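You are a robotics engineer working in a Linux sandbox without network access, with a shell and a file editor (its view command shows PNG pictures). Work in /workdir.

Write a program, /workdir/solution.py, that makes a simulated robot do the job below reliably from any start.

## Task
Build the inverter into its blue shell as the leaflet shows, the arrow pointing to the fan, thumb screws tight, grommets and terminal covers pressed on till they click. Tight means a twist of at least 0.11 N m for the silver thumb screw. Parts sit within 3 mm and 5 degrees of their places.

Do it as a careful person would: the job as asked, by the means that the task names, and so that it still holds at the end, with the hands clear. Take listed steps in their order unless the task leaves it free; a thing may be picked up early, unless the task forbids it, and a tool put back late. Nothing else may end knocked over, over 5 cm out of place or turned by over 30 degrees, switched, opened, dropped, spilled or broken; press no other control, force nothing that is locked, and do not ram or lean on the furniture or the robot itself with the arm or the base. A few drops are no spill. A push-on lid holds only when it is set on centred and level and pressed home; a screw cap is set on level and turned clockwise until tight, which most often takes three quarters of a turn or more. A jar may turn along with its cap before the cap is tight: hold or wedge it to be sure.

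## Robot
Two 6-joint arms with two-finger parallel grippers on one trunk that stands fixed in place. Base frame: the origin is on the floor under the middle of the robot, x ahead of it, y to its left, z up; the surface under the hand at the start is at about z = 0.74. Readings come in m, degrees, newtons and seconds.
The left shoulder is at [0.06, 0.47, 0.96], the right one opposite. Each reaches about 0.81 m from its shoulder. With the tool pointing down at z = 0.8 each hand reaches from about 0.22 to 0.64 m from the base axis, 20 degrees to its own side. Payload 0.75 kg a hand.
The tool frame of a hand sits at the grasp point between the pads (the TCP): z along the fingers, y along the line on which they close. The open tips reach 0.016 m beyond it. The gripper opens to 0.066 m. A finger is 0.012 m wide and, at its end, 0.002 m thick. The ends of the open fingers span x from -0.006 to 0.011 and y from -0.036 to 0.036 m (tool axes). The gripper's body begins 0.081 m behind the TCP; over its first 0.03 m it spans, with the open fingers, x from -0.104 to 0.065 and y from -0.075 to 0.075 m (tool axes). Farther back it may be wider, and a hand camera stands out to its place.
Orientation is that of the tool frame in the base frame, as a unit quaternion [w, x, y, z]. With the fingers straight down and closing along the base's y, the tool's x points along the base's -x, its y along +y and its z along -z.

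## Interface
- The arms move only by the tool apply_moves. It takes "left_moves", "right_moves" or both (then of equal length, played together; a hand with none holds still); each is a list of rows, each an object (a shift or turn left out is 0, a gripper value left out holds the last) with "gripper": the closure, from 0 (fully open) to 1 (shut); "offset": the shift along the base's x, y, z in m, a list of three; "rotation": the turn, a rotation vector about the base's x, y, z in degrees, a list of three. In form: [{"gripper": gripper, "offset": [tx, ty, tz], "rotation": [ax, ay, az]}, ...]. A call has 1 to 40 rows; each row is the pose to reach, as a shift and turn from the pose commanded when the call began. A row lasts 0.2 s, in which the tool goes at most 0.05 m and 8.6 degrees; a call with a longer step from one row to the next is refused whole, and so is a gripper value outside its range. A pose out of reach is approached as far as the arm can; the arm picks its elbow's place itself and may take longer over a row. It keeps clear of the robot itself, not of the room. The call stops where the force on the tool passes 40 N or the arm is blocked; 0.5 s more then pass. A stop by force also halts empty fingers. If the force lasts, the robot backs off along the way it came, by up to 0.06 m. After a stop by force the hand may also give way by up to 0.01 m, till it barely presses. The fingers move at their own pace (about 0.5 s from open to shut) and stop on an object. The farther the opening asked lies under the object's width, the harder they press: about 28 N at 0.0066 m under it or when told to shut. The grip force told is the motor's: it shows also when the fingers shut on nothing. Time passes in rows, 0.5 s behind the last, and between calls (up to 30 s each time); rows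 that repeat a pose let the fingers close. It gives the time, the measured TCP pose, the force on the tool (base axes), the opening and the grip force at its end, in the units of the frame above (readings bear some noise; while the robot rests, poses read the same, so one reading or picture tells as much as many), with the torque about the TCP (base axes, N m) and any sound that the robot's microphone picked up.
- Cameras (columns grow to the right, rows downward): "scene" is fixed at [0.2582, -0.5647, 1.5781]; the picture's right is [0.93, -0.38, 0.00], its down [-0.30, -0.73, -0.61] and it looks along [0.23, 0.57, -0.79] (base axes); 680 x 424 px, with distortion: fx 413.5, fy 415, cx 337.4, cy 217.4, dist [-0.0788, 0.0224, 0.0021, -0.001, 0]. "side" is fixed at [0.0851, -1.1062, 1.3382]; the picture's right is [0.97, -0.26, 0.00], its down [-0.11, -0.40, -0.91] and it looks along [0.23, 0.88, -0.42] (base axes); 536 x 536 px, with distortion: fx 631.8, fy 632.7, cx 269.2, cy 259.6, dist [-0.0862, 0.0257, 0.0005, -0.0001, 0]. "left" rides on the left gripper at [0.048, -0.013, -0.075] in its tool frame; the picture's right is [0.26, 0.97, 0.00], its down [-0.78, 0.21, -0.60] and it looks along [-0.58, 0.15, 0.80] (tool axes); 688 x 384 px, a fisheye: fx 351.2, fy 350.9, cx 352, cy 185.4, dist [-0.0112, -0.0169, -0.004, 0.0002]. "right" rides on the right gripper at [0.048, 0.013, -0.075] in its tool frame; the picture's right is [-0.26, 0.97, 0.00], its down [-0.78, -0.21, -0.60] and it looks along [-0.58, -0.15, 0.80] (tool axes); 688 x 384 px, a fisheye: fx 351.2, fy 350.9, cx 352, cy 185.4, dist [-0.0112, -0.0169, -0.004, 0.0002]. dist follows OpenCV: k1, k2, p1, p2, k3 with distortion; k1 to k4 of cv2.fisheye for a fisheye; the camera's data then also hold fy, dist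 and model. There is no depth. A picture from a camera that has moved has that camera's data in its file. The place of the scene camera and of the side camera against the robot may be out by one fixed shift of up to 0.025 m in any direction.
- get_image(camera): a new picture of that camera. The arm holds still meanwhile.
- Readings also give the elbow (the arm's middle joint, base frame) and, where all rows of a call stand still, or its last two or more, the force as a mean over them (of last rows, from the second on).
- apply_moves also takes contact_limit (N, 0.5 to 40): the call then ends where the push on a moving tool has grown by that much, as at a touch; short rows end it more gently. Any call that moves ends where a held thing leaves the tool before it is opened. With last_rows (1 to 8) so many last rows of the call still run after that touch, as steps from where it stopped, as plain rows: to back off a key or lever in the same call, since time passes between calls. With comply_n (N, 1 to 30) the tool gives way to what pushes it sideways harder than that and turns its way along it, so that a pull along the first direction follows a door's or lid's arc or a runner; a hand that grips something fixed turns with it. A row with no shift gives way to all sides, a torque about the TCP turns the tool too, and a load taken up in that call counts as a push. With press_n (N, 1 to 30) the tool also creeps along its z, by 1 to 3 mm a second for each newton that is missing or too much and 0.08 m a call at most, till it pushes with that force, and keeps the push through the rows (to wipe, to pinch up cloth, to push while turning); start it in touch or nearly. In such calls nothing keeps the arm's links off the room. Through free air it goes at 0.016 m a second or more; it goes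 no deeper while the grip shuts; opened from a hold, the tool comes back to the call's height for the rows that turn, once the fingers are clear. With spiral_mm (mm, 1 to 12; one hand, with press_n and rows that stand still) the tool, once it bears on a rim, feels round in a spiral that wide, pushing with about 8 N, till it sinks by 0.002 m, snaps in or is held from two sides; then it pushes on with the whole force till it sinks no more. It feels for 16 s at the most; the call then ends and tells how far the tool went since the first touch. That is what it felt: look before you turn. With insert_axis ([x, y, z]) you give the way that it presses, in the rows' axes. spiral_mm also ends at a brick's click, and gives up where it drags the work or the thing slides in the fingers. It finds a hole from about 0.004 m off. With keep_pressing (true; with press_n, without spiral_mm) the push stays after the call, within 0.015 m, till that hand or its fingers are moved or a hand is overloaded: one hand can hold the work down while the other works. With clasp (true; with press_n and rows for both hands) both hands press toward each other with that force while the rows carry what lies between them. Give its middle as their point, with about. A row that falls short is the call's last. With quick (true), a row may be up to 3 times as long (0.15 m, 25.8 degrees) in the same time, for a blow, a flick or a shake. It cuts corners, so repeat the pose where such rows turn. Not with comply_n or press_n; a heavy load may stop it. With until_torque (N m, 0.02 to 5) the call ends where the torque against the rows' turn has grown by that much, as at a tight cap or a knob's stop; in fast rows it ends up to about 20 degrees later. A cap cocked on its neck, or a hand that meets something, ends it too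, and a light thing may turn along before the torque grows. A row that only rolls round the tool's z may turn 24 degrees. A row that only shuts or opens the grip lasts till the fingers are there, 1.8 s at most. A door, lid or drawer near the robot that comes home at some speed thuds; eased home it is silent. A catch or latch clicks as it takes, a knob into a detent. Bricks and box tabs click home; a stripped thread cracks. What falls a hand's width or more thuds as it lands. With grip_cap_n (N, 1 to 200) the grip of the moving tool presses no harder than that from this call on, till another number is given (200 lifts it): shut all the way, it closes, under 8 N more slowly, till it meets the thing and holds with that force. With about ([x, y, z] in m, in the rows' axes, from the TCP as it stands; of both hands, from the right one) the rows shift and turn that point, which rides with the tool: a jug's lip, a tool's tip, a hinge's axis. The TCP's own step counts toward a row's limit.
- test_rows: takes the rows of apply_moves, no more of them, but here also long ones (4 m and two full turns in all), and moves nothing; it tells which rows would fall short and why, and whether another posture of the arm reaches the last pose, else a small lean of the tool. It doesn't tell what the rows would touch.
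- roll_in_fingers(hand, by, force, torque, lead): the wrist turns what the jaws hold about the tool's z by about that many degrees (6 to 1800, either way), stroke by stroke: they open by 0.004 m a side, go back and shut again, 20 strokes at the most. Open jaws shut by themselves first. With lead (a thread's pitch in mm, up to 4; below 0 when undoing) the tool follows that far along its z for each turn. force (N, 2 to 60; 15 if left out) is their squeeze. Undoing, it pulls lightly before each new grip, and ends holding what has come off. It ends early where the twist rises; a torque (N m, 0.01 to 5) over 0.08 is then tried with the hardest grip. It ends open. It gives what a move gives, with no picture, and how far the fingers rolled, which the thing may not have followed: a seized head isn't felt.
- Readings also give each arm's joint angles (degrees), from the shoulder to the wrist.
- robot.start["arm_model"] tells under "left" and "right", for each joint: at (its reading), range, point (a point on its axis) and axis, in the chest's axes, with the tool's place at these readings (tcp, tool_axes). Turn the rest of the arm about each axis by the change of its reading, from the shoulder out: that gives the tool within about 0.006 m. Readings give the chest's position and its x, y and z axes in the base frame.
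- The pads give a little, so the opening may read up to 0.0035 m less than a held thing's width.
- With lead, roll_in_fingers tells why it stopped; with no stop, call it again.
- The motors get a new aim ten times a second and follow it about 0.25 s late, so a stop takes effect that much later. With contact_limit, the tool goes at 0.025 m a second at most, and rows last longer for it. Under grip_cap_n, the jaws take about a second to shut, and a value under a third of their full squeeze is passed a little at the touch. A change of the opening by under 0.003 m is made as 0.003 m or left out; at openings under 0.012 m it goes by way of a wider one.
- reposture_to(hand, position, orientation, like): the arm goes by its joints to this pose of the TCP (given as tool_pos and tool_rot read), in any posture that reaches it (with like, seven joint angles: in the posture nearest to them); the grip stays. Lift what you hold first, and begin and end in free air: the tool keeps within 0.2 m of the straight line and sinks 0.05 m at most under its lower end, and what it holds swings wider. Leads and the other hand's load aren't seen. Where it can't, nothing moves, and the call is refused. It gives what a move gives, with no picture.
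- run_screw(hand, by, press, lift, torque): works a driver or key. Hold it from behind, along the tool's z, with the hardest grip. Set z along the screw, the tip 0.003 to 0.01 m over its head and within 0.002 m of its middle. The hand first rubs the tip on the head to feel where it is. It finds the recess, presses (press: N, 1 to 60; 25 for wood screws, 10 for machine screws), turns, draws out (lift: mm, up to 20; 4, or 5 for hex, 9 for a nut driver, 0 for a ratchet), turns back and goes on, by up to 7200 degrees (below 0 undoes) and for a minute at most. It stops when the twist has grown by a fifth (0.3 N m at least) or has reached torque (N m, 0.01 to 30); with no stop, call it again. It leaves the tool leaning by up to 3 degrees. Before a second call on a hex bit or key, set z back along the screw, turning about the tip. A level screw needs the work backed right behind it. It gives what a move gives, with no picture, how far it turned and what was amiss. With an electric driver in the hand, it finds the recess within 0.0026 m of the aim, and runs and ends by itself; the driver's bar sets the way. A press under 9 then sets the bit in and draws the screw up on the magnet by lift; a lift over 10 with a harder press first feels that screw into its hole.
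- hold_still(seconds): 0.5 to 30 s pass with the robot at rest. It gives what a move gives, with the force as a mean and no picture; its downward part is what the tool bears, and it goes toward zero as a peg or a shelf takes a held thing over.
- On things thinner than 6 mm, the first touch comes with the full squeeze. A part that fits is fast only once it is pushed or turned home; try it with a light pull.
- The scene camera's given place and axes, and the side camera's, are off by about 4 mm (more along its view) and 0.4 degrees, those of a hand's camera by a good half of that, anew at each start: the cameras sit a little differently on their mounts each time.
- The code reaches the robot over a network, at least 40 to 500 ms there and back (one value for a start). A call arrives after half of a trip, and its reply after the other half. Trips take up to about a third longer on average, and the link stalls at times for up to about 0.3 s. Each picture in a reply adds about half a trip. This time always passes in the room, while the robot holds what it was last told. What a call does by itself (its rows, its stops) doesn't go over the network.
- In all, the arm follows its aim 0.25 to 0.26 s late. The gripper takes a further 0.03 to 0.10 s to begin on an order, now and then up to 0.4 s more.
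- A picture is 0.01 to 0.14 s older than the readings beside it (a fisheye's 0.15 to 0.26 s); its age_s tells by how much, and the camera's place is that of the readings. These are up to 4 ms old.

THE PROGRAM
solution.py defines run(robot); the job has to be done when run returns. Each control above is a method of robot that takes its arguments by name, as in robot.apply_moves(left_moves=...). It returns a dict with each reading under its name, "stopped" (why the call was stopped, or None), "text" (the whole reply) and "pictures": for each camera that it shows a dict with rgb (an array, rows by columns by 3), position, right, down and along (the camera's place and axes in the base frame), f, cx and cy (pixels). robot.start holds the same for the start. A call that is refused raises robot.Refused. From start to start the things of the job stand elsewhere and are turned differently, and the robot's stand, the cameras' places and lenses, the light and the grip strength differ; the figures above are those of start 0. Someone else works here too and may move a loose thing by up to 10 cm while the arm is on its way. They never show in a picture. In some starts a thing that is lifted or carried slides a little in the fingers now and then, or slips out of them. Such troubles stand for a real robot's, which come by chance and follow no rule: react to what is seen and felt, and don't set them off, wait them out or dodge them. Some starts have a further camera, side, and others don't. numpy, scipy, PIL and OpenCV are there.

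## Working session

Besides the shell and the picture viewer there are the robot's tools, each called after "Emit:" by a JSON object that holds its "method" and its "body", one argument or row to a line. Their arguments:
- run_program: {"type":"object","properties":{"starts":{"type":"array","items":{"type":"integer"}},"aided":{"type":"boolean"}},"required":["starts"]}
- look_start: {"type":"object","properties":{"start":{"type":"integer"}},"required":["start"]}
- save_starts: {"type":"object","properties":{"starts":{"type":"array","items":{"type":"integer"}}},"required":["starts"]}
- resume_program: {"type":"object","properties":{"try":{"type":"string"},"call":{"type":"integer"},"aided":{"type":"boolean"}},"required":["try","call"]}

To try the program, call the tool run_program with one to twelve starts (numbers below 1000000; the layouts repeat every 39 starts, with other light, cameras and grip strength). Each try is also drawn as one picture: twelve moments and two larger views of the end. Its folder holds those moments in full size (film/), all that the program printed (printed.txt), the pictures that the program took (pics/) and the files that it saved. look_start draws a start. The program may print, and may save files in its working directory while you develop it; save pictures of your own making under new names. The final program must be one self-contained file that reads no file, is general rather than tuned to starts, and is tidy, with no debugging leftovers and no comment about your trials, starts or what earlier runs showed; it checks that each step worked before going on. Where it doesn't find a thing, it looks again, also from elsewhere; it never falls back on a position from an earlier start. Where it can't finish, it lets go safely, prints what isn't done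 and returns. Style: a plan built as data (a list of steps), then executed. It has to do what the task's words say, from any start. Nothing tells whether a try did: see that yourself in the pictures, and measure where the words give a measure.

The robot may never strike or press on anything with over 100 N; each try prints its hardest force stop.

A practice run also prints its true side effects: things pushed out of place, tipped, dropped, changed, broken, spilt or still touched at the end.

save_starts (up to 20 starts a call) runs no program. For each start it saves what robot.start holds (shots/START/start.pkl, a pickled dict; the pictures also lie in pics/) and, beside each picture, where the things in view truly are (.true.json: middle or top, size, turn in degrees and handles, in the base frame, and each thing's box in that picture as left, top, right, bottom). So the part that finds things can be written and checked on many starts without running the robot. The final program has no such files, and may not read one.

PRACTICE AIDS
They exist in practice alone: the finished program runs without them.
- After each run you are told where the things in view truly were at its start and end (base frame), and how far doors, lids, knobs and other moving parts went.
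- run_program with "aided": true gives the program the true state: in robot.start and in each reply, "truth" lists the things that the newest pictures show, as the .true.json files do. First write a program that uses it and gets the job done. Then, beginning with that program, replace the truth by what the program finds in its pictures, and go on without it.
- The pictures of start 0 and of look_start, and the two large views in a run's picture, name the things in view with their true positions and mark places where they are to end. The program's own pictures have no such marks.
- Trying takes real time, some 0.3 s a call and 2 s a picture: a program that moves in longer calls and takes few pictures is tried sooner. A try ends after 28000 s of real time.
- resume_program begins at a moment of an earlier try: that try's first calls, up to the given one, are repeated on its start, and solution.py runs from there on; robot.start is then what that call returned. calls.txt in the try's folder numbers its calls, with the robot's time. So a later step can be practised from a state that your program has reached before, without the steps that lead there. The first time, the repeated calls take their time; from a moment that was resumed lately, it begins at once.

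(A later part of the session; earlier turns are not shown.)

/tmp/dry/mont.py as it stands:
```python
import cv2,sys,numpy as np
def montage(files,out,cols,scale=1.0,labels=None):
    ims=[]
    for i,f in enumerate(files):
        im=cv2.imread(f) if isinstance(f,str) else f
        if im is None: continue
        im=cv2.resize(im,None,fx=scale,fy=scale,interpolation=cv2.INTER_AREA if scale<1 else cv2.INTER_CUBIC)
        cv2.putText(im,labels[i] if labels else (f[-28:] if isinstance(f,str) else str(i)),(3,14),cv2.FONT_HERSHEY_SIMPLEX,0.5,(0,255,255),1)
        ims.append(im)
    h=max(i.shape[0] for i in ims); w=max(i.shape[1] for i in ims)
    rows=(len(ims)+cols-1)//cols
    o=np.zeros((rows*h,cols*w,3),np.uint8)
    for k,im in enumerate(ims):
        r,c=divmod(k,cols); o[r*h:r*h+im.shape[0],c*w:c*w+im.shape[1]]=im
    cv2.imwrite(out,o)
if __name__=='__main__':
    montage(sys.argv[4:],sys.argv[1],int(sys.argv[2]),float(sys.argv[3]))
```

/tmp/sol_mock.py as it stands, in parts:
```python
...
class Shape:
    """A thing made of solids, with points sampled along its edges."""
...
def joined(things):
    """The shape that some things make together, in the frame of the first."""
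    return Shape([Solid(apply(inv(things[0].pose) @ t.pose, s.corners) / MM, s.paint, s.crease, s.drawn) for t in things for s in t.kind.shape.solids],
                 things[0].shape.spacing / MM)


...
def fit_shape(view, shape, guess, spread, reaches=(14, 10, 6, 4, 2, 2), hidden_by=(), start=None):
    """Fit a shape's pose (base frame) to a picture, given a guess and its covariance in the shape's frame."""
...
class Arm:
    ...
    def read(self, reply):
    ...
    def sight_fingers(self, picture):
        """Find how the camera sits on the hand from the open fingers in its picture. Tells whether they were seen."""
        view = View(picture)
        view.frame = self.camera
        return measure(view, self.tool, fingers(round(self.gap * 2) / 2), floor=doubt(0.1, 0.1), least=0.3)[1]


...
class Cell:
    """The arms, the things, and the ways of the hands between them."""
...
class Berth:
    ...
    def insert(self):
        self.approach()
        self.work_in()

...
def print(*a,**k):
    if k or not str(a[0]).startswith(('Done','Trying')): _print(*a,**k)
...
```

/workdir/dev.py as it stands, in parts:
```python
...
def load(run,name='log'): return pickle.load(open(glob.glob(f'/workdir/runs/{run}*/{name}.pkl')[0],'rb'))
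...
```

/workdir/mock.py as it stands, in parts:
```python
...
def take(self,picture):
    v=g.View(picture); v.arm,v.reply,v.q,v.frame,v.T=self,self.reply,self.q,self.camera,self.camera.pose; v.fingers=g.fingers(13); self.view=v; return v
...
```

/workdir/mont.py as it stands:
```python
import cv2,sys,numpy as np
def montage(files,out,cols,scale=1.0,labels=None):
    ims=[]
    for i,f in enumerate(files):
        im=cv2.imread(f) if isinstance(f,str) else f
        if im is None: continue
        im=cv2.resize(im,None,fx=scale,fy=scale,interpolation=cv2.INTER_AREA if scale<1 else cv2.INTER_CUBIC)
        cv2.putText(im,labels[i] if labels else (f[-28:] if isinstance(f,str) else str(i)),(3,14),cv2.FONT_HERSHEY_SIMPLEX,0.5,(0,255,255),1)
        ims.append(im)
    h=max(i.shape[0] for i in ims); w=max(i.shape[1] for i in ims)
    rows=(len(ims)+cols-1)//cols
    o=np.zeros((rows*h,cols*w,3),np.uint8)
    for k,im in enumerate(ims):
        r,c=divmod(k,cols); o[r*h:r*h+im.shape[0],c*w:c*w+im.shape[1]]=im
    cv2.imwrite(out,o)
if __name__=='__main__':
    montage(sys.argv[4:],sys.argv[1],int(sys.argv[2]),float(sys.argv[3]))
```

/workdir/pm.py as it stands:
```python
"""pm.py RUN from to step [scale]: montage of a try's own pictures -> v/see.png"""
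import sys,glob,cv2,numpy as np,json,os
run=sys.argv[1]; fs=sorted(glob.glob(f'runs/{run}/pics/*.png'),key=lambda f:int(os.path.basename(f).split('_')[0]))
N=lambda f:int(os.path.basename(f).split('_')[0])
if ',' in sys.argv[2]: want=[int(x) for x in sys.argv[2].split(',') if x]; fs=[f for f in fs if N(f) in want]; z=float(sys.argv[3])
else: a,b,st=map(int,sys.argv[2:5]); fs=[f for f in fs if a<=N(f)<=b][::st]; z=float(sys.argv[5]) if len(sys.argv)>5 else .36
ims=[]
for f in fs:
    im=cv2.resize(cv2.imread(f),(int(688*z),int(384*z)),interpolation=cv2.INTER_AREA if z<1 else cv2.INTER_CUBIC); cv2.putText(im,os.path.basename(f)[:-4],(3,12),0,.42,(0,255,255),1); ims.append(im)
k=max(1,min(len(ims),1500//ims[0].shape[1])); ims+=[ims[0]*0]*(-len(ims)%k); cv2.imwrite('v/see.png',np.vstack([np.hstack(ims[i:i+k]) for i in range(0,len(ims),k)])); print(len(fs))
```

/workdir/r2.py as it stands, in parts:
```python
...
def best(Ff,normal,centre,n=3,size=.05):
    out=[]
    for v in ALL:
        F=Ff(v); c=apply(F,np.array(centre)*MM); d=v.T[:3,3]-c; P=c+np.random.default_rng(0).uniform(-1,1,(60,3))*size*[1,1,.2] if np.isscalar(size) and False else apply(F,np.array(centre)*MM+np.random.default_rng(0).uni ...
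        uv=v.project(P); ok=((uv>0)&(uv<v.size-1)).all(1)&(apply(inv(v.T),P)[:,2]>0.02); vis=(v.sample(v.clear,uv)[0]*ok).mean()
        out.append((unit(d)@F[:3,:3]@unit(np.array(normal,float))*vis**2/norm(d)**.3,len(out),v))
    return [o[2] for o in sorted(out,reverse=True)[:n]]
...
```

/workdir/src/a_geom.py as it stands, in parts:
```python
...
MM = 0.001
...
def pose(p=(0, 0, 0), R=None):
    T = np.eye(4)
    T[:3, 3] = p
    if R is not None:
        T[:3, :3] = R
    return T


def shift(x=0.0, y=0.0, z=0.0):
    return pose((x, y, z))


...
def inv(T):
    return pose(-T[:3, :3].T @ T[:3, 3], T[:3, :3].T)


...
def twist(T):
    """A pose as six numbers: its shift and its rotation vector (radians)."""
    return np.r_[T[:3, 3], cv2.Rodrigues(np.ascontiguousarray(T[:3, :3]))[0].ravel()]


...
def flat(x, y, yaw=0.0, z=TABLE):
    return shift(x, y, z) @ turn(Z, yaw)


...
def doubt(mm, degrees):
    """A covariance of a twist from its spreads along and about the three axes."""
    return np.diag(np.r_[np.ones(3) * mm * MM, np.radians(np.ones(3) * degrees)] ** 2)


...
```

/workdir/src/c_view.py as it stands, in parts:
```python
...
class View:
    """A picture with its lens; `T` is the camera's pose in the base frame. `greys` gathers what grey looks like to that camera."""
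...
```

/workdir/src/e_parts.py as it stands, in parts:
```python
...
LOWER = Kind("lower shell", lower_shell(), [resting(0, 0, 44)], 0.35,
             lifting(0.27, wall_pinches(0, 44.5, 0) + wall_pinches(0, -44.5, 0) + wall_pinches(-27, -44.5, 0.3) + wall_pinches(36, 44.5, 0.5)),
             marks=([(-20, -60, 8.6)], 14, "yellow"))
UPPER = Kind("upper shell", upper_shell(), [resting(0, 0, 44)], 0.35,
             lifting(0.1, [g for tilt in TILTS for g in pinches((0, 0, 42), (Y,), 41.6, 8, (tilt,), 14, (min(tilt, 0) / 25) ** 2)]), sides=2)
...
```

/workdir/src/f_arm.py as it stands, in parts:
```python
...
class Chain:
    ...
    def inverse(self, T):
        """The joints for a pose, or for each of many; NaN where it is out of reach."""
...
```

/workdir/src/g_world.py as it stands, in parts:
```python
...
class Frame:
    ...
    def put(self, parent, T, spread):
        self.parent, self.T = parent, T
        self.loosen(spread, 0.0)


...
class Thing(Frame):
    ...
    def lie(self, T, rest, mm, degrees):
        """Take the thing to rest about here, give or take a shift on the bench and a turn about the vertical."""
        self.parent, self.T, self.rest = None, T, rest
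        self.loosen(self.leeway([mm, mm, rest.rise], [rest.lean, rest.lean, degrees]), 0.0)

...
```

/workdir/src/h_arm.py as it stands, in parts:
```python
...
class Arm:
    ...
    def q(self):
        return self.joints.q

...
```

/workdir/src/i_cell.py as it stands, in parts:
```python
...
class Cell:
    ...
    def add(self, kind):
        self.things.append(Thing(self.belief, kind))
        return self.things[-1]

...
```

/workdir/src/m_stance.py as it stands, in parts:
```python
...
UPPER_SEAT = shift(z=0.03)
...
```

View /workdir/v/see.png

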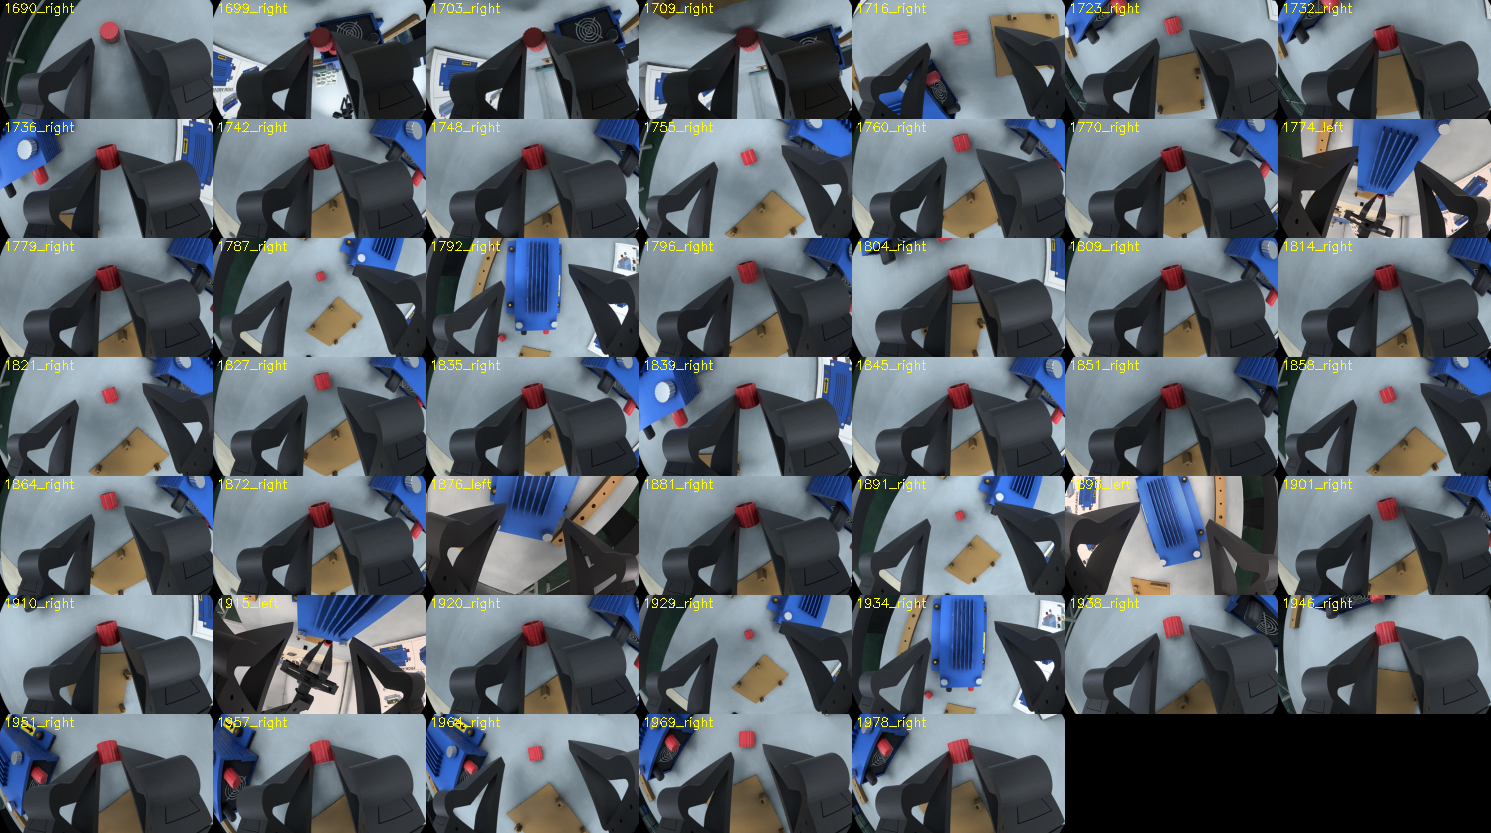

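```bash
cd /workdir && ls runs/061_start6011/pics | grep left.png | sed 's/_left.png//' | sort -n | awk '$1>1500' | tr '\n' ' '; cat src/g_world.py; sed -n '/# ---- seeing/,$p' src/h_arm.py; sed -n '/^class Arm/,/# ---- moving/p' src/h_arm.py; sed -n '/^def calibrate/,/^def /p' src/*.py
```

```text
1504 1506 1508 1510 1512 1518 1520 1522 1530 1532 1535 1543 1545 1551 1553 1557 1569 1578 1586 1595 1604 1613 1622 1631 1650 1661 1720 1739 1774 1806 1824 1842 1861 1876 1896 1915 1948 2006 2008 

# ---------------------------------------------------------------- what is known of where things are

class Belief:
    """The joint covariance of the errors of all frames (an extended Kalman filter)."""

    def __init__(self):
        self.frames, self.P = [], np.zeros((0, 0))

    def learn(self, slope, before, change, after):
        """Take in that a twist with this slope and the covariance `before` was found to be `change`, within `after`."""
        gain = self.P @ slope.T @ np.linalg.inv(before)
        self.P = self.P - gain @ (before - after) @ gain.T
        self.P = (self.P + self.P.T) / 2
        for frame, step in zip(self.frames, (gain @ change).reshape(-1, 6)):
            frame.correct(step)


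class Frame:
    """An uncertain pose `T` in a parent frame, or in the base frame. Its error is a twist in its own axes."""

    def __init__(self, belief, parent, T, spread):
        self.belief, self.parent, self.T = belief, parent, T
        self.slot = slice(len(belief.P), len(belief.P) + 6)
        belief.frames.append(self)
        belief.P = block_diag(belief.P, spread)

    @property
    def pose(self):
        return self.parent.pose @ self.T if self.parent else self.T

    def slope(self, against=None):
        """How the errors of all frames show in this one's pose, or in its pose against another frame."""
        H = adjoint(inv(self.T)) @ self.parent.slope() if self.parent else np.zeros((6, len(self.belief.P)))
        H[:, self.slot] += np.eye(6)
        return H - adjoint(inv(self.pose) @ against.pose) @ against.slope() if against else H

    def spread(self, against=None):
        H = self.slope(against)
        return H @ self.belief.P @ H.T

    def correct(self, step):
        self.T = self.T @ untwist(step)

    def loosen(self, spread, kept=1.0):
        """Let the frame have moved by `spread`, keeping only a share of its earlier error."""
        P = self.belief.P
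        P[self.slot] *= kept
        P[:, self.slot] *= kept
        P[self.slot, self.slot] += spread

    def put(self, parent, T, spread):
        self.parent, self.T = parent, T
        self.loosen(spread, 0.0)


class Joints(Frame):
    """The tool's pose by the joints' readings `q`, each of which is off by an unknown `offset`."""

    def __init__(self, belief, chain, q):
        super().__init__(belief, None, None, np.diag(np.array([1.0, 0.5, 0.7, 2.5, 1.2, 2.5]) ** 2))
        self.chain, self.q, self.offset = chain, q, np.zeros(6)

    @property
    def pose(self):
        return self.chain.forward(self.q + self.offset)

    def slope(self, against=None):
        H = np.zeros((6, len(self.belief.P)))
        H[:, self.slot] = adjoint(pose(R=self.pose[:3, :3].T)) @ self.chain.jacobian(self.q + self.offset)
        return H

    def correct(self, step):
        self.offset = self.offset + step


class Thing(Frame):
    """`rest` tells how a thing lies while it is loose, `seat` where in the case it has been built in.

    `berth` is where it was last let go; `haunts` are places where it was; `misses` counts the vain tries to take it.
    """

    def __init__(self, belief, kind):
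        super().__init__(belief, None, shift(z=-1), doubt(0, 0))
        self.kind, self.shape, self.name = kind, kind.shape, kind.name
        self.rest = self.seat = self.berth = None
        self.haunts, self.facing = [], np.zeros(3)
        self.watched, self.misses = True, 0

    @property
    def lost(self):
        return self.rest is None and self.parent is None

    @property
    def middle(self):
        return apply(self.pose, self.shape.middle)

    def leeway(self, mm, degrees):
        """A covariance in the thing's own axes from spreads along and about the base's axes."""
        spread = carried(pose(R=self.pose[:3, :3].T), doubt(mm, degrees))
        if self.kind.small:
            spread[5], spread[:, 5] = 0, 0
        return spread

    def play(self):
        """How far a touch may have shifted the thing."""
        if self.parent:
            return doubt([0.5, 0.5, 1.5], [2, 2, 0]) if self.kind.small else doubt([1.5, 1.5, 0.7], [1.2, 0.7, 1])
        return self.leeway([6, 6, self.rest.rise / 2], [self.rest.lean / 2, self.rest.lean / 2, 10 if self.kind.small else 3])

    def lie(self, T, rest, mm, degrees):
        """Take the thing to rest about here, give or take a shift on the bench and a turn about the vertical."""
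        self.parent, self.T, self.rest = None, T, rest
        self.loosen(self.leeway([mm, mm, rest.rise], [rest.lean, rest.lean, degrees]), 0.0)

    def lose(self):
        self.haunts, self.facing, self.rest, self.seat = self.haunts + [self.middle], self.pose[:3, 0], None, None
        self.put(None, shift(z=-1), doubt(0, 0))

    def respin(self, S):
        """Turn the thing's frame by a turn under which it looks the same."""
        P, A = self.belief.P, adjoint(inv(S))
        P[self.slot] = A @ P[self.slot]
        P[:, self.slot] = P[:, self.slot] @ A.T
        self.T = self.T @ S


def measure(view, frame, shape, hidden_by=(), least=0.4, floor=doubt(0.15, 0.12), jolt=None):
    """Fit a shape where its frame is believed to be, and learn from the fit if that is a good one.

    `jolt` is a covariance by which the frame may have moved unnoticed. Returns the fit, and whether it was believed.
    """
    view.T = view.frame.pose
    guess, slope = frame.pose, frame.slope(view.frame)
    spread = slope @ frame.belief.P @ slope.T + floor
    points, depth = shape.corners[::max(1, len(shape.corners) // 24)], 0
    if isinstance(shape, Face):  # a rim's size is not seen well enough to tell how far away it is
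        ray = np.r_[unit(apply(inv(guess), view.T[:3, 3]) - shape.middle), 0, 0, 0]
        depth = np.outer(ray, ray) * 0.005 ** 2
        spread = spread + depth

    def fit_within(spread):
        sway = np.sqrt([np.trace(carried(shift(*-p), spread - depth)[:3, :3]) for p in points])
        pixels = np.median(sway * view.f[0] / np.linalg.norm(apply(guess, points) - view.T[:3, 3], axis=1))
        return fit_shape(view, shape, guess, spread, [r for r in (40, 28, 20, 14, 10) if r < 2.5 * pixels] + [6, 4, 2, 2], hidden_by)

    def surprise(fit):
        change = twist(inv(guess) @ fit.T)
        return change @ np.linalg.solve(spread, change)

    fit = fit_within(spread)
    if jolt is not None and (fit.cover < 0.85 or surprise(fit) > 14):
        other = fit_within(spread + jolt)
        if other.cover > max(least, fit.cover + (-0.03 if surprise(fit) > 14 else 0.08)) and other.seen > 0.7 * fit.seen:
            frame.loosen(jolt)
            fit, spread = other, spread + jolt
    believed = fit.cover >= least and fit.seen >= 12 and surprise(fit) < 30
    if believed:
        frame.belief.learn(slope, spread, twist(inv(guess) @ fit.T), fit.spread)
        view.T = view.frame.pose
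    return fit, believed
    # ---- seeing

    def take(self, picture):
        """A picture of this hand's camera, placed as well as is known, with the fingers masked."""
        view = self.view = View(picture, self.greys)
        view.arm, view.reply, view.q, view.fingers = self, self.reply, self.q, fingers(round(self.gap * 2) / 2)
        view.frame, view.T = self.camera, self.camera.pose
        width, height = view.size
        rays = view.rays(np.stack(np.meshgrid(np.arange(1, width, 3), np.arange(1, height, 3)), -1))
        own = self.camera.T
        hidden = (view.fingers.cast(own[:3, 3], rays @ own[:3, :3].T)[1] >= 0) | (rays[:, 2] < 0.5)
        hidden = cv2.resize(hidden.reshape((height + 1) // 3, -1).astype(np.uint8), (width, height), interpolation=cv2.INTER_NEAREST)
        view.clear = 1 - cv2.dilate(hidden, np.ones((5, 5), np.uint8))
        return view

    def picture(self):
        return self.robot.get_image(camera=self.side)["pictures"][self.side]

    def sight_fingers(self, picture):
        """Find how the camera sits on the hand from the open fingers in its picture. Tells whether they were seen."""
        view = View(picture)
        view.frame = self.camera
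        return measure(view, self.tool, fingers(round(self.gap * 2) / 2), floor=doubt(0.1, 0.1), least=0.3)[1]
class Arm:
    """One arm. `q` is where its joints are read, `aim` where they were told to go, `tool` where the fingers truly are."""

    def __init__(self, robot, side, belief):
        self.robot, self.side, self.chain = robot, side, Chain(side)
        self.joints = Joints(belief, self.chain, np.delete(robot.start[side + "_joint angles"], 2))
        self.tool = Frame(belief, self.joints, np.eye(4), doubt(0.8, 0.3))
        self.clicked = self.busy = False
        self.read(robot.start)
        mount = inv(self.chain.forward(self.q)) @ View(robot.start["pictures"][side]).T
        self.camera = Frame(belief, self.tool, mount, doubt([2.5, 2.5, 4.0], 0.25))
        self.aim, self.aim_known = self.q.copy(), False
        self.bias, self.drag = np.zeros(6), np.zeros(6)
        self.load = self.leg = self.partner = self.view = None
        self.greys, self.spoilt, self.clockwise = [], [], self.chain.sense * np.eye(6)[5]

    @property
    def q(self):
        return self.joints.q

    def read(self, reply):
        self.reply = reply
        self.clicked |= any(line.startswith("heard") and ("snap" in line or "click" in line) for line in reply["text"].splitlines())
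        self.gap = reply[self.side + "_finger_gap"] / MM
        self.force, self.moment = (np.array(reply[self.side + key]) for key in ("_contact_force", "_moment"))
        w, x, y, z = reply[self.side + "_tool_rot"]
        self.note(pose(reply[self.side + "_tool_pos"], Rotation.from_quat([x, y, z, w]).as_matrix()),
                  np.delete(reply[self.side + "_joint angles"], 2))

    def note(self, T, q):
        """Take in the tool's pose as read. What the offsets leave unexplained fades as the posture changes."""
        for _ in range(2):
            J = self.chain.jacobian(q) / np.array([1e-4] * 3 + [1e-3] * 3)[:, None]
            now = self.chain.forward(q)
            miss = np.r_[(T - now)[:3, 3] / 1e-4, now[:3, :3] @ twist(inv(now) @ T)[3:] / 1e-3]
            q = q + np.linalg.solve(J.T @ J + np.eye(6) / 0.1 ** 2, J.T @ miss)
        moved = norm((q - self.q) * (1, 1, 1, 0.5, 0.5, 0.3))
        kept = np.exp(-moved / 40)
        self.tool.T = untwist(kept * twist(self.tool.T))
        self.tool.loosen((1 - kept ** 2) * doubt(0.9, 0.35) + min(1.0, moved) * doubt(0.12, 0.05), kept)
        self.joints.q = q

    def joints_for_all(self, poses):
        """The readings at which the fingers truly have each of these poses; NaN where they cannot."""
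        return self.chain.inverse(poses @ inv(self.tool.T)) - self.joints.offset

    def joints_for(self, T):
        q = self.joints_for_all(T)
        return None if np.isnan(q[0]) else q

    def reach(self, T):
        q = self.joints_for(T)
        if q is None:
            raise Trouble("a place is out of the %s arm's reach" % self.side)
        return q

    def pose_at(self, q):
        return self.chain.forward(q + self.joints.offset) @ self.tool.T

    # ---- moving
def calibrate(cell):
    """Find how each camera sits on its hand, and park the arms."""
    for arm in cell.arms:
        seen = arm.sight_fingers(cell.robot.start["pictures"][arm.side])
        arm.swing_to(PARKED)
        if not (seen or arm.sight_fingers(arm.picture())):
            raise Trouble("the %s camera does not show its fingers" % arm.side)


def tour(cell):
```

```bash
cd /workdir && python pm.py 061_start6011 $(ls runs/061_start6011/pics | grep left.png | sed 's/_left.png//' | sort -n | awk '$1>1700' | tr '\n' ',') 0.54; sed -n 1,50p src/c_view.py
```

```text
13


# ---------------------------------------------------------------- pictures

class View:
    """A picture with its lens; `T` is the camera's pose in the base frame. `greys` gathers what grey looks like to that camera."""

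    def __init__(self, picture, greys=None):
        self.rgb = picture["rgb"]
        self.some = self.rgb[2::6, 2::6].reshape(-1, 3) + np.float32(1)
        self.greys = [] if greys is None else greys
        if len(self.greys) < 12:
            cast = np.ones(3)
            for tolerance in (0.45, 0.3, 0.2):
                cast = unit(np.median(self.grey(cast, tolerance), axis=0)) * np.sqrt(3)
            self.greys.append(unit(self.grey(cast, 0.14)))
        self.f = np.array([picture["f"], picture.get("fy", picture["f"])])
        self.c = np.array([picture["cx"], picture["cy"]])
        self.dist = np.array(picture.get("dist", np.zeros(5)), float)
        self.fisheye = picture.get("model") == "fisheye"
        self.size = np.array(self.rgb.shape[1::-1])
        axes = np.c_[picture["right"], picture["down"], picture["along"]]
        self.T = pose(picture["position"], Rotation.from_matrix(axes).as_matrix())
        self.clear, self.paints = np.ones(self.rgb.shape[:2], np.uint8), {}

    def pixels(self, P):
        """Where points given in the camera's frame fall in the picture."""
        k = self.dist
        if self.fisheye:
            r = np.hypot(P[..., 0], P[..., 1]) + 1e-12
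            t = np.arctan2(r, P[..., 2])
            u = np.minimum(t, 1.25) ** 2
            bent = t * (1 + u * (k[0] + u * (k[1] + u * (k[2] + u * k[3]))))
            return P[..., :2] * (bent / r)[..., None] * self.f + self.c
        x, y = np.moveaxis(P[..., :2] / np.maximum(P[..., 2:], 1e-3), -1, 0)
        u = np.minimum(x * x + y * y, 1.5)
        g = 1 + u * (k[0] + u * (k[1] + u * k[4]))
        bent = np.stack([x * g + 2 * k[2] * x * y + k[3] * (u + 2 * x * x),
                         y * g + 2 * k[3] * x * y + k[2] * (u + 2 * y * y)], -1)
        return bent * self.f + self.c

    def rays(self, uv):
        """Unit rays in the camera's frame through pixels."""
        K = np.array([[self.f[0], 0, self.c[0]], [0, self.f[1], self.c[1]], [0, 0, 1]])
        undo = cv2.fisheye.undistortPoints if self.fisheye else cv2.undistortPoints
        xy = undo(np.array(uv, float).reshape(-1, 1, 2), K, self.dist).reshape(-1, 2)
        return unit(np.c_[xy, np.ones(len(xy))])

    def project(self, points):
        return self.pixels(apply(inv(self.T), points))
```

View /workdir/v/see.png

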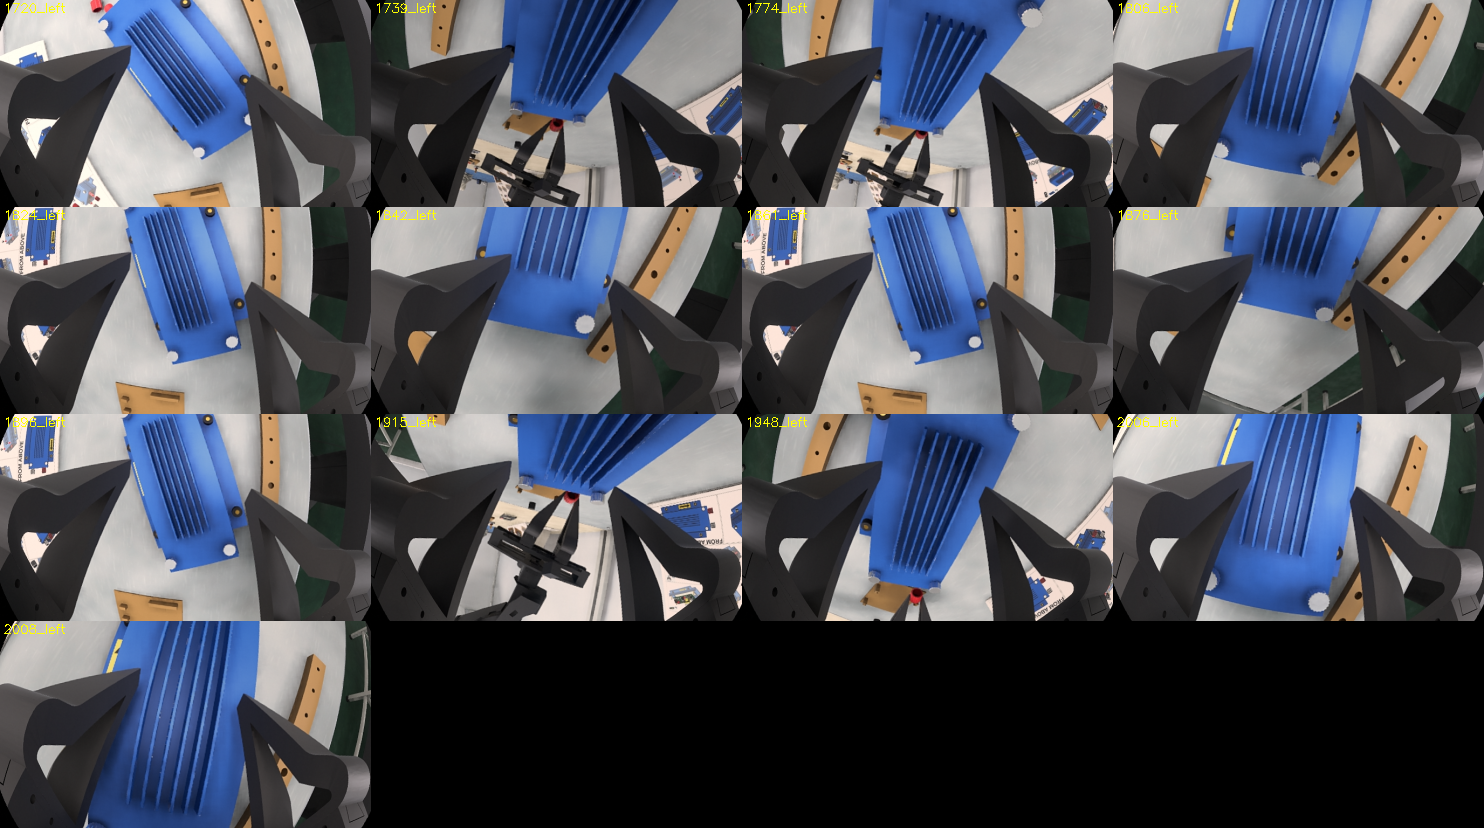

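Emit:
{"method": "save_starts", "body": {
  "starts": [6011]
}}

```text
shots/6011: start.pkl, pics/000_scene.true.json, pics/000_right.true.json, pics/000_left.true.json, pics/000_side.true.json
```

```bash
cd /workdir && sed -n '/^def tour/,/^def seek/p' src/k_survey.py; sed -n '/^class Chain/,/^def lag/p' src/f_arm.py | head -80; sed -n '/^def match/,/^def [a-z]/p' src/j_find.py | head -40
```

```text
def tour(cell):
    """Pictures of the whole bench, from each hand over its own half."""
    views = []
    for arm, (x, y) in itertools.product(cell.arms, TOUR):
        with suppress(Blind):
            views.append(cell.look_at((x, -y * arm.chain.sense, TABLE), 0.25, arms=[arm]))
    return views


def revisit(cell, views, things):
    """Measure things in earlier pictures, which also tells better where those were taken from."""
    present = [arm.reply for arm in cell.arms]
    for view in views:
        view.arm.read(view.reply)
        cell.measure_in(view, things)
    for arm, reply in zip(cell.arms, present):
        arm.read(reply)
    for view in views:
        view.T = view.arm.chain.forward(view.q + view.arm.joints.offset) @ view.arm.camera.T


def supports(cell, kind):
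    """The large things on which a kind of thing would show if it had fallen there."""
    paint = kind.shape.paints[0]
    return [t for t in cell.things if not (t.lost or t.kind.small or paint in t.shape.paints)
            and (paint != "silver" or t.shape.paints[0] in ("blue", "wood")) or not t.watched]


def known(cell, kind, atop=False):
    """What is not to be mistaken for a kind of thing: all that has been found, but for what it may lie on, and what is round the bench."""
    holder = STRIP if kind.small else {LINER: STAND, PAD: STAND, FAN: RACK, OUTLET: RACK}.get(kind)
    beyond = [(shape, shift(x=-0.014) @ T) for shape, T in cell.bounds[:1] if kind not in (LOWER, UPPER)]
    return cell.scenery(supports(cell, kind) if atop else cell.all(holder))[:-1] + beyond + cell.decoys


def oriented(views, thing, T):
    """A pose or its reverse, whichever the pictures show the thing's marks for; if they do not, as it was facing before."""
    def marks(T):
        places, half, paint = thing.kind.marks
        return sum(Chart(p, half * MM, MM).share(views, paint).mean() for p in apply(T, np.array(places) * MM)) + 0.02 * T[:3, 0] @ thing.facing

    return max(spins(T, 2), key=marks) if thing.kind.marks else T


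def likeliest(views, shape, rests, spot, hidden, level):
    """The match for a thing whose paint does not tell how it lies. Of each rest's match and its reverse, the edges tell the true one."""
    def cover(one):
        spread = carried(pose(R=one.T[:3, :3].T), doubt([2.5, 2.5, one.rest.rise], [one.rest.lean, one.rest.lean, 6]))
        return sum(fit_shape(view, shape, one.T, spread, (20, 14, 10, 6, 4, 2, 2)).cover for view in views) + one.score / 2

    found = list(filter(None, (match(views, shape, [rest], spot, hidden, level) for rest in rests)))
    reverses = [one._replace(T=pose(one.T[:3, 3], turn(Z, 180)[:3, :3] @ one.T[:3, :3])) for one in found if one.rest.lying]
    return max(found + reverses, key=cover, default=None)


def screw_match(views, shape, rests, spot, hidden, level):
    """The match for a thumb screw. One on its head shows as much silver as one on its side, but none where a stem would lie."""
    found, upended = (match(views, shape, these, spot, hidden, level) for these in (rests, [HEADSTAND]))
    return upended if found and found.rest is SCREW.rests[0] and upended.score > found.score + 0.04 else found


def inspect(cell, thing, kind, spot, level):
    """Look closely whether a lost thing lies at a spot, and how; from another side too if one picture leaves doubt."""
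    views, rests, strip = [], [*kind.rests, *kind.fallen * bool(thing.haunts)], cell.one(STRIP)
    vague = thing.kind is PAD or len(rests) > len(kind.rests)
    if thing.kind is SCREW and strip.shape.depth(apply(inv(strip.pose), [np.r_[spot[:2], TABLE + 0.007]]))[0] < 0:
        rests, level = SCREW.rests[1:], 0
    if thing.kind is PAD:  # with nothing to lean on, it lies flat
        alone = min(shape.depth(apply(inv(T), [np.r_[spot[:2], TABLE]]))[0] for shape, T in cell.scenery()) > 0.035
        rests = rests[:1] if alone and not cell.one(STAND).lost else rests[1:]
    with suppress(Blind):
        while len(views) < 2:
            views.append(cell.look_at(spot, 0.14 + 0.8 * kind.shape.radius, unlike=views[0] if views else None))
            matcher = likeliest if vague else screw_match if thing.kind is SCREW else match
            found = matcher(views, kind.shape, rests, spot, known(cell, thing.kind, level > 0), level)
            if found and found.rest.lying and kind.fallen and not vague:
                rests, vague = [*rests, *kind.fallen], True
            if found is None or found.score < kind.sure or (vague or found.rest is HEADSTAND) and len(views) == 1:
                continue
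            thing.lie(oriented(views, thing, found.T), found.rest, 2, 10)
            if level or thing.haunts and not kind.small and thing.kind is not LOWER:
                thing.loosen(thing.leeway([0, 0, 4], [5, 5, 0]))
            cell.measure_in(views[-1], cell.riders(thing), [thing])
            doubtful = len(views) == 1 and found.score < 0.65
            taken = any(t.kind.small and t is not thing and norm(t.middle - thing.middle) < 0.008 for t in cell.things)
            if not taken and max([fit.cover for fit in views[-1].fits.values()], default=0) > kind.least + (0.3 if doubtful else 0.1):
                return
            thing.lose()
            thing.haunts.pop()


def find(cell, views, kind, centre, half):
    """Look for the lost things of a kind in an area of some pictures, then on top of other things. Tells whether all have been found."""
    lost = [t for t in cell.all(kind) if t.lost]
    whole = replace(kind, shape=joined(cell.riders(lost[0])), rests=kind.rests[:1] if kind is SCREW else kind.rests)
    for atop in (False, True):
        below = [(t.shape, t.pose) for t in supports(cell, kind) if atop]
        for found in search(views, whole, centre, half, known(cell, kind, atop), len(lost), below) if lost else ():
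            if lost and found.score > kind.sure / 2 and min(norm((found.T[:3, 3] - arm.chain.shoulder)[:2]) for arm in cell.arms) < FARTHEST:
                inspect(cell, lost[0], whole, apply(found.T, kind.shape.middle), found.level)
                lost = [t for t in lost if t.lost]
    return not lost


def seek(cell, thing):
class Chain:
    """The geometry of one arm. Joints are in degrees: waist, shoulder, elbow, forearm roll, pitch, roll."""

    def __init__(self, side):
        self.sense = 1 if side == "right" else -1
        self.shoulder = np.array([0.06, -0.47 * self.sense, 0.96])

    def links(self, q):
        """The frames just after each joint, and last the tool's."""
        frames = [pose(self.shoulder) @ turn(Z, self.sense * q[0])]
        for length, axis, angle in ((0, Y, q[1] + CROOK), (UPPER_ARM, Y, q[2] - CROOK), (FOREARM, Z, self.sense * q[3]),
                                    (0, Y, q[4]), (0, Z, self.sense * q[5]), (WRIST, Z, 0)):
            frames.append(frames[-1] @ shift(z=length) @ turn(axis, angle))
        return frames

    def forward(self, q):
        return self.links(q)[-1]

    def jacobian(self, q):
        """The tool's shift (m) and turn (radians) in base axes for each degree of each joint."""
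        *frames, tool = self.links(q)
        axes = np.array([T[:3, 1] if k in (1, 2, 4) else self.sense * T[:3, 2] for k, T in enumerate(frames)])
        arms = tool[:3, 3] - np.array([T[:3, 3] for T in frames])
        return np.radians(np.c_[np.cross(axes, arms), axes].T)

    def inverse(self, T):
        """The joints for a pose, or for each of many; NaN where it is out of reach."""
        x, y, z = np.moveaxis(T[..., :3, 3] - WRIST * T[..., :3, 2] - self.shoulder, -1, 0)
        span = np.sqrt(x * x + y * y + z * z)
        span = np.where((span > 0.1) & (span < UPPER_ARM + FOREARM), span, np.nan)
        waist = np.arctan2(y, x)
        lean = np.arctan2(np.hypot(x, y), z) - np.arccos((UPPER_ARM ** 2 + span ** 2 - FOREARM ** 2) / (2 * UPPER_ARM * span))
        bend = np.pi - np.arccos((UPPER_ARM ** 2 + FOREARM ** 2 - span ** 2) / (2 * UPPER_ARM * FOREARM))
        rx, ry, rz = np.moveaxis(T[..., :3, :3], (-2, -1), (0, 1))
        rx, ry = np.cos(waist) * rx + np.sin(waist) * ry, np.cos(waist) * ry - np.sin(waist) * rx
        rx, rz = np.cos(lean + bend) * rx - np.sin(lean + bend) * rz, np.cos(lean + bend) * rz + np.sin(lean + bend) * rx
        q = np.degrees(np.stack([self.sense * waist, lean, bend, self.sense * np.arctan2(ry[2], rx[2]),
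                                 np.arccos(np.clip(rz[2], -1, 1)), self.sense * np.arctan2(rz[1], -rz[0])], -1))
        q += (0, -CROOK, CROOK, 0, 0, 0)
        return np.where(((q >= JOINT_RANGE[0]) & (q <= JOINT_RANGE[1])).all(axis=-1, keepdims=True), q, np.nan)


def lag(chain, q):
def match(views, shape, rests, at, hidden=(), level=0.0):
    """The resting pose near a point in which a shape best explains the best few pictures, or None."""
    step = float(np.clip(shape.radius / 18, 0.8 * MM, 5 * MM))
    margin = round((0.45 * shape.radius + 4 * MM) / step)
    chart = Chart(at, 1.25 * shape.radius + margin * step, step, level)
    inner = (slice(margin, -margin),) * 2
    laid = [(view, *chart.lay(view, hidden, 0)) for view in views if norm(view.T[:3, 3] - at) < 0.45]
    laid = [(view.T[:3, 3], worth, {p: worth * evidence(view, p, uv) for p in set(shape.paints) - {"", "any"}})
            for view, uv, worth in sorted(laid, key=lambda one: -one[2][inner].sum())[:3]]
    points, best = chart.points[inner], None
    for rest in rests if laid else ():
        for T in spins(np.eye(4), rest.turns):
            T = shift(at[0], at[1], TABLE + level) @ T @ rest.T
            T[:2, 3] += at[:2] - apply(T, shape.middle)[:2]
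            gain, most = 0, 0
            for eye, worth, votes in laid:
                solid = shape.cast(apply(inv(T), eye), unit(points.reshape(-1, 3) - eye) @ T[:3, :3])[1]
                paints = shape.paints[solid].reshape(points.shape[:2])
                stencils = {p: np.float32(paints == p) * (3 if p in TELLING and p != shape.paints[0] else 1) for p in votes}
                own = sum(cv2.matchTemplate(votes[p], stencils[p], cv2.TM_CCORR) for p in votes)
                gain = gain + (own + 3 * cv2.dilate(own, np.ones((2 * round(1.6 * MM / step) + 1,) * 2))) / 4
                most = most + cv2.matchTemplate(worth + np.float32(0.05), sum(stencils.values()), cv2.TM_CCORR)
            i, j = np.unravel_index(gain.argmax(), gain.shape)
            if best is None or gain[i, j] * step ** 2 > best.gain:
                best = Match(gain[i, j] / most[i, j], gain[i, j] * step ** 2, shift((i - margin) * step, (j - margin) * step) @ T, rest, level)
    return best


def without_lines(image, length):
```

```bash
cd /workdir && cat > rp.py <<'E'
"""replay of a try's pictures, with readings worked out from the cameras' places"""
from dev import *
from PIL import Image
def pics(run): return sorted([(int(os.path.basename(f).split('_')[0]),os.path.basename(f).split('_')[1][:-4],f) for f in glob.glob(f'/workdir/runs/{run}/pics/*.png')])
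def picture(f):
    p=json.load(open(f[:-4]+'.json')); p['rgb']=np.array(Image.open(f).convert('RGB')); return p
def make_cell(s):
    class R:
        start=pickle.load(open(f'/workdir/shots/{s}/start.pkl','rb'))
        class Refused(Exception): pass
    cell=Cell(R); cell.mounts={a.side:a.camera.T.copy() for a in cell.arms}; return cell
def show(cell,side,f,gap=66):
    arm=cell.arms[side=='right']; p=picture(f); T=View(p).T@inv(cell.mounts[side]); q=arm.chain.inverse(T)
    x,y,z,w=Rotation.from_matrix(T[:3,:3]).as_quat()
    arm.read({'text':'',side+'_finger_gap':gap/1e3,side+'_contact_force':[0,0,0],side+'_moment':[0,0,0],side+'_tool_rot':[w,x,y,z],side+'_tool_pos':T[:3,3],side+'_joint angles':np.insert(q,2,0)})
    return arm.take(p)
SIX=np.array([1e3,1e3,1e3,57.3,57.3,57.3])
E
cat > q3.py <<'E'
from rp import *
cell=make_cell(6011)
for a in cell.arms: print(a.sight_fingers(cell.robot.start['pictures'][a.side]), twist(inv(cell.mounts[a.side])@a.camera.T)*SIX)
sh=Shape(LOWER.shape.solids) if 0 else None
case=cell.add(LOWER); case.lie(flat(.441,.035,111),LOWER.rests[0],1,1); up=cell.add(UPPER); up.put(case,UPPER_SEAT,doubt(0,0)); shape=joined([case,up])
for n,side,f in pics('061_start6011'):
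    if n in (1569,1578,1586,1595,1604,1613,1622,1631,1650,1661,1720,1739,1774,1806,1824,1842,1861,1876,1896,1915,1948,2006,1792,1934) :
        v=show(cell,side,f); best=None
        for dx,dy in ((0,0),(15,0),(-15,0),(0,12),(0,-12)):
            fit=fit_shape(v,shape,case.pose@shift(dx*MM,dy*MM),doubt(12,3),(40,28,20,14,10,6,4,2,2))
            if best is None or fit.cover>best.cover: best=fit
        print(n,side,v.q.round(),round(best.cover,2),best.seen,(twist(inv(case.pose)@best.T)*SIX).round(1))
E
time python q3.py
```

```text
True [ 0.56  0.13  2.31  0.    0.08 -0.03]
True [-0.82  0.65 -1.01 -0.01 -0.01  0.22]
1569 left [ 40.  42.  71.  -0.  69. 140.] 0.5 149 [-4.7  3.1  8.1  2.7  3.1 -7. ]
1578 left [ 41.  42.  71.  -1.  70. 140.] 0.48 148 [-3.2  4.   8.   2.2  3.  -6.3]
1586 left [ 40.  42.  71.  -0.  70. 140.] 0.51 146 [-5.2  2.  10.9  2.5  4.3 -5. ]
1595 left [ 40.  42.  71.  -0.  70. 140.] 0.52 218 [-1.6  5.7  6.3  0.4  1.6 -7.8]
1604 left [ 41.  42.  71.  -1.  70. 140.] 0.5 147 [-2.   5.1  8.4  2.6  3.2 -5.7]
1613 left [ 41.  42.  73.  -1.  69. 140.] 0.51 148 [-1.5  6.1  7.8  2.2  3.  -5.5]
1622 left [ 41.  41.  73.  -1.  68. 140.] 0.51 148 [-0.3  7.1  6.6  2.3  2.4 -5.7]
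1631 left [41. 41. 73. -0. 68. 50.] 0.24 88 [ 5.1 15.4 -0.2  1.5 -0.2 -6.6]
1650 left [41. 36. 63. 24. 76. 63.] 0.7 416 [-5.5  1.8  0.4 -1.7  0.5 -9.3]
1661 left [42. 30. 74. 25. 62. 80.] 0.77 363 [-3.9 -0.6 -0.4 -2.5 -0.2 -9.2]
1720 left [44. 30. 74. 21. 63. 84.] 0.61 392 [-4.6 -0.4  2.3  1.5 -1.3 -9. ]
1739 left [ 46.  35.  80.  11.  47. -38.] 0.71 278 [-1.5  0.8 -1.2 -2.1 -1.9 -9.3]
1774 left [ 44.  28.  93.  14.  42. -44.] 0.66 344 [-0.3  6.7 -2.9 -2.  -1.6 -9.4]
1792 right [46. 39. 61. 24. 61. 92.] 0.79 450 [-3.1  2.1 -0.9 -2.   1.2 -3.9]
1806 left [ 45.  34.  83.  12.  46. 140.] 0.61 270 [ 0.9  2.9 -1.5 -1.9  0.3 -8.5]
1824 left [ 46.  25.  84.  17.  50. 105.] 0.63 406 [-0.9 -1.5 -1.5 -2.7 -1.3 -9. ]
1842 left [ 43.  27.  95.  16.  41. 133.] 0.72 176 [ 0.7  9.  -2.8 -2.1 -1.8 -9.4]
1861 left [ 46.  25.  83.  17.  50. 104.] 0.66 407 [-0.5 -2.4 -1.8 -2.9 -1.4 -9.1]
1876 left [ 48.  41.  67.  -1.  75. 150.] 0.64 186 [ 1.9  9.1 -1.   0.1 -2.1 -9.3]
1896 left [ 46.  25.  84.  17.  50. 105.] 0.61 427 [-1.3 -2.8 -1.8 -2.9 -1.3 -9. ]
1915 left [ 45.  35.  90.  47.  26. -73.] 0.75 230 [-6.3 -2.2  0.2 -3.4 -0.9 -8.9]
1934 right [46. 39. 61. 24. 61. 92.] 0.77 443 [-3.5  2.7 -1.7 -1.9  1.3 -3.9]
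1948 left [ 48.  43.  62.  -1.  77. -29.] 0.68 325 [ 1.1  7.  -0.5  0.1 -1.8 -9.3]
2006 left [ 41.  29. 103.  62.  23.  88.] 0.74 287 [-6.2  5.4  0.1 -3.6 -0.3 -8.8]
real	0m51.923s
user	0m44.231s
sys	0m6.328s
```

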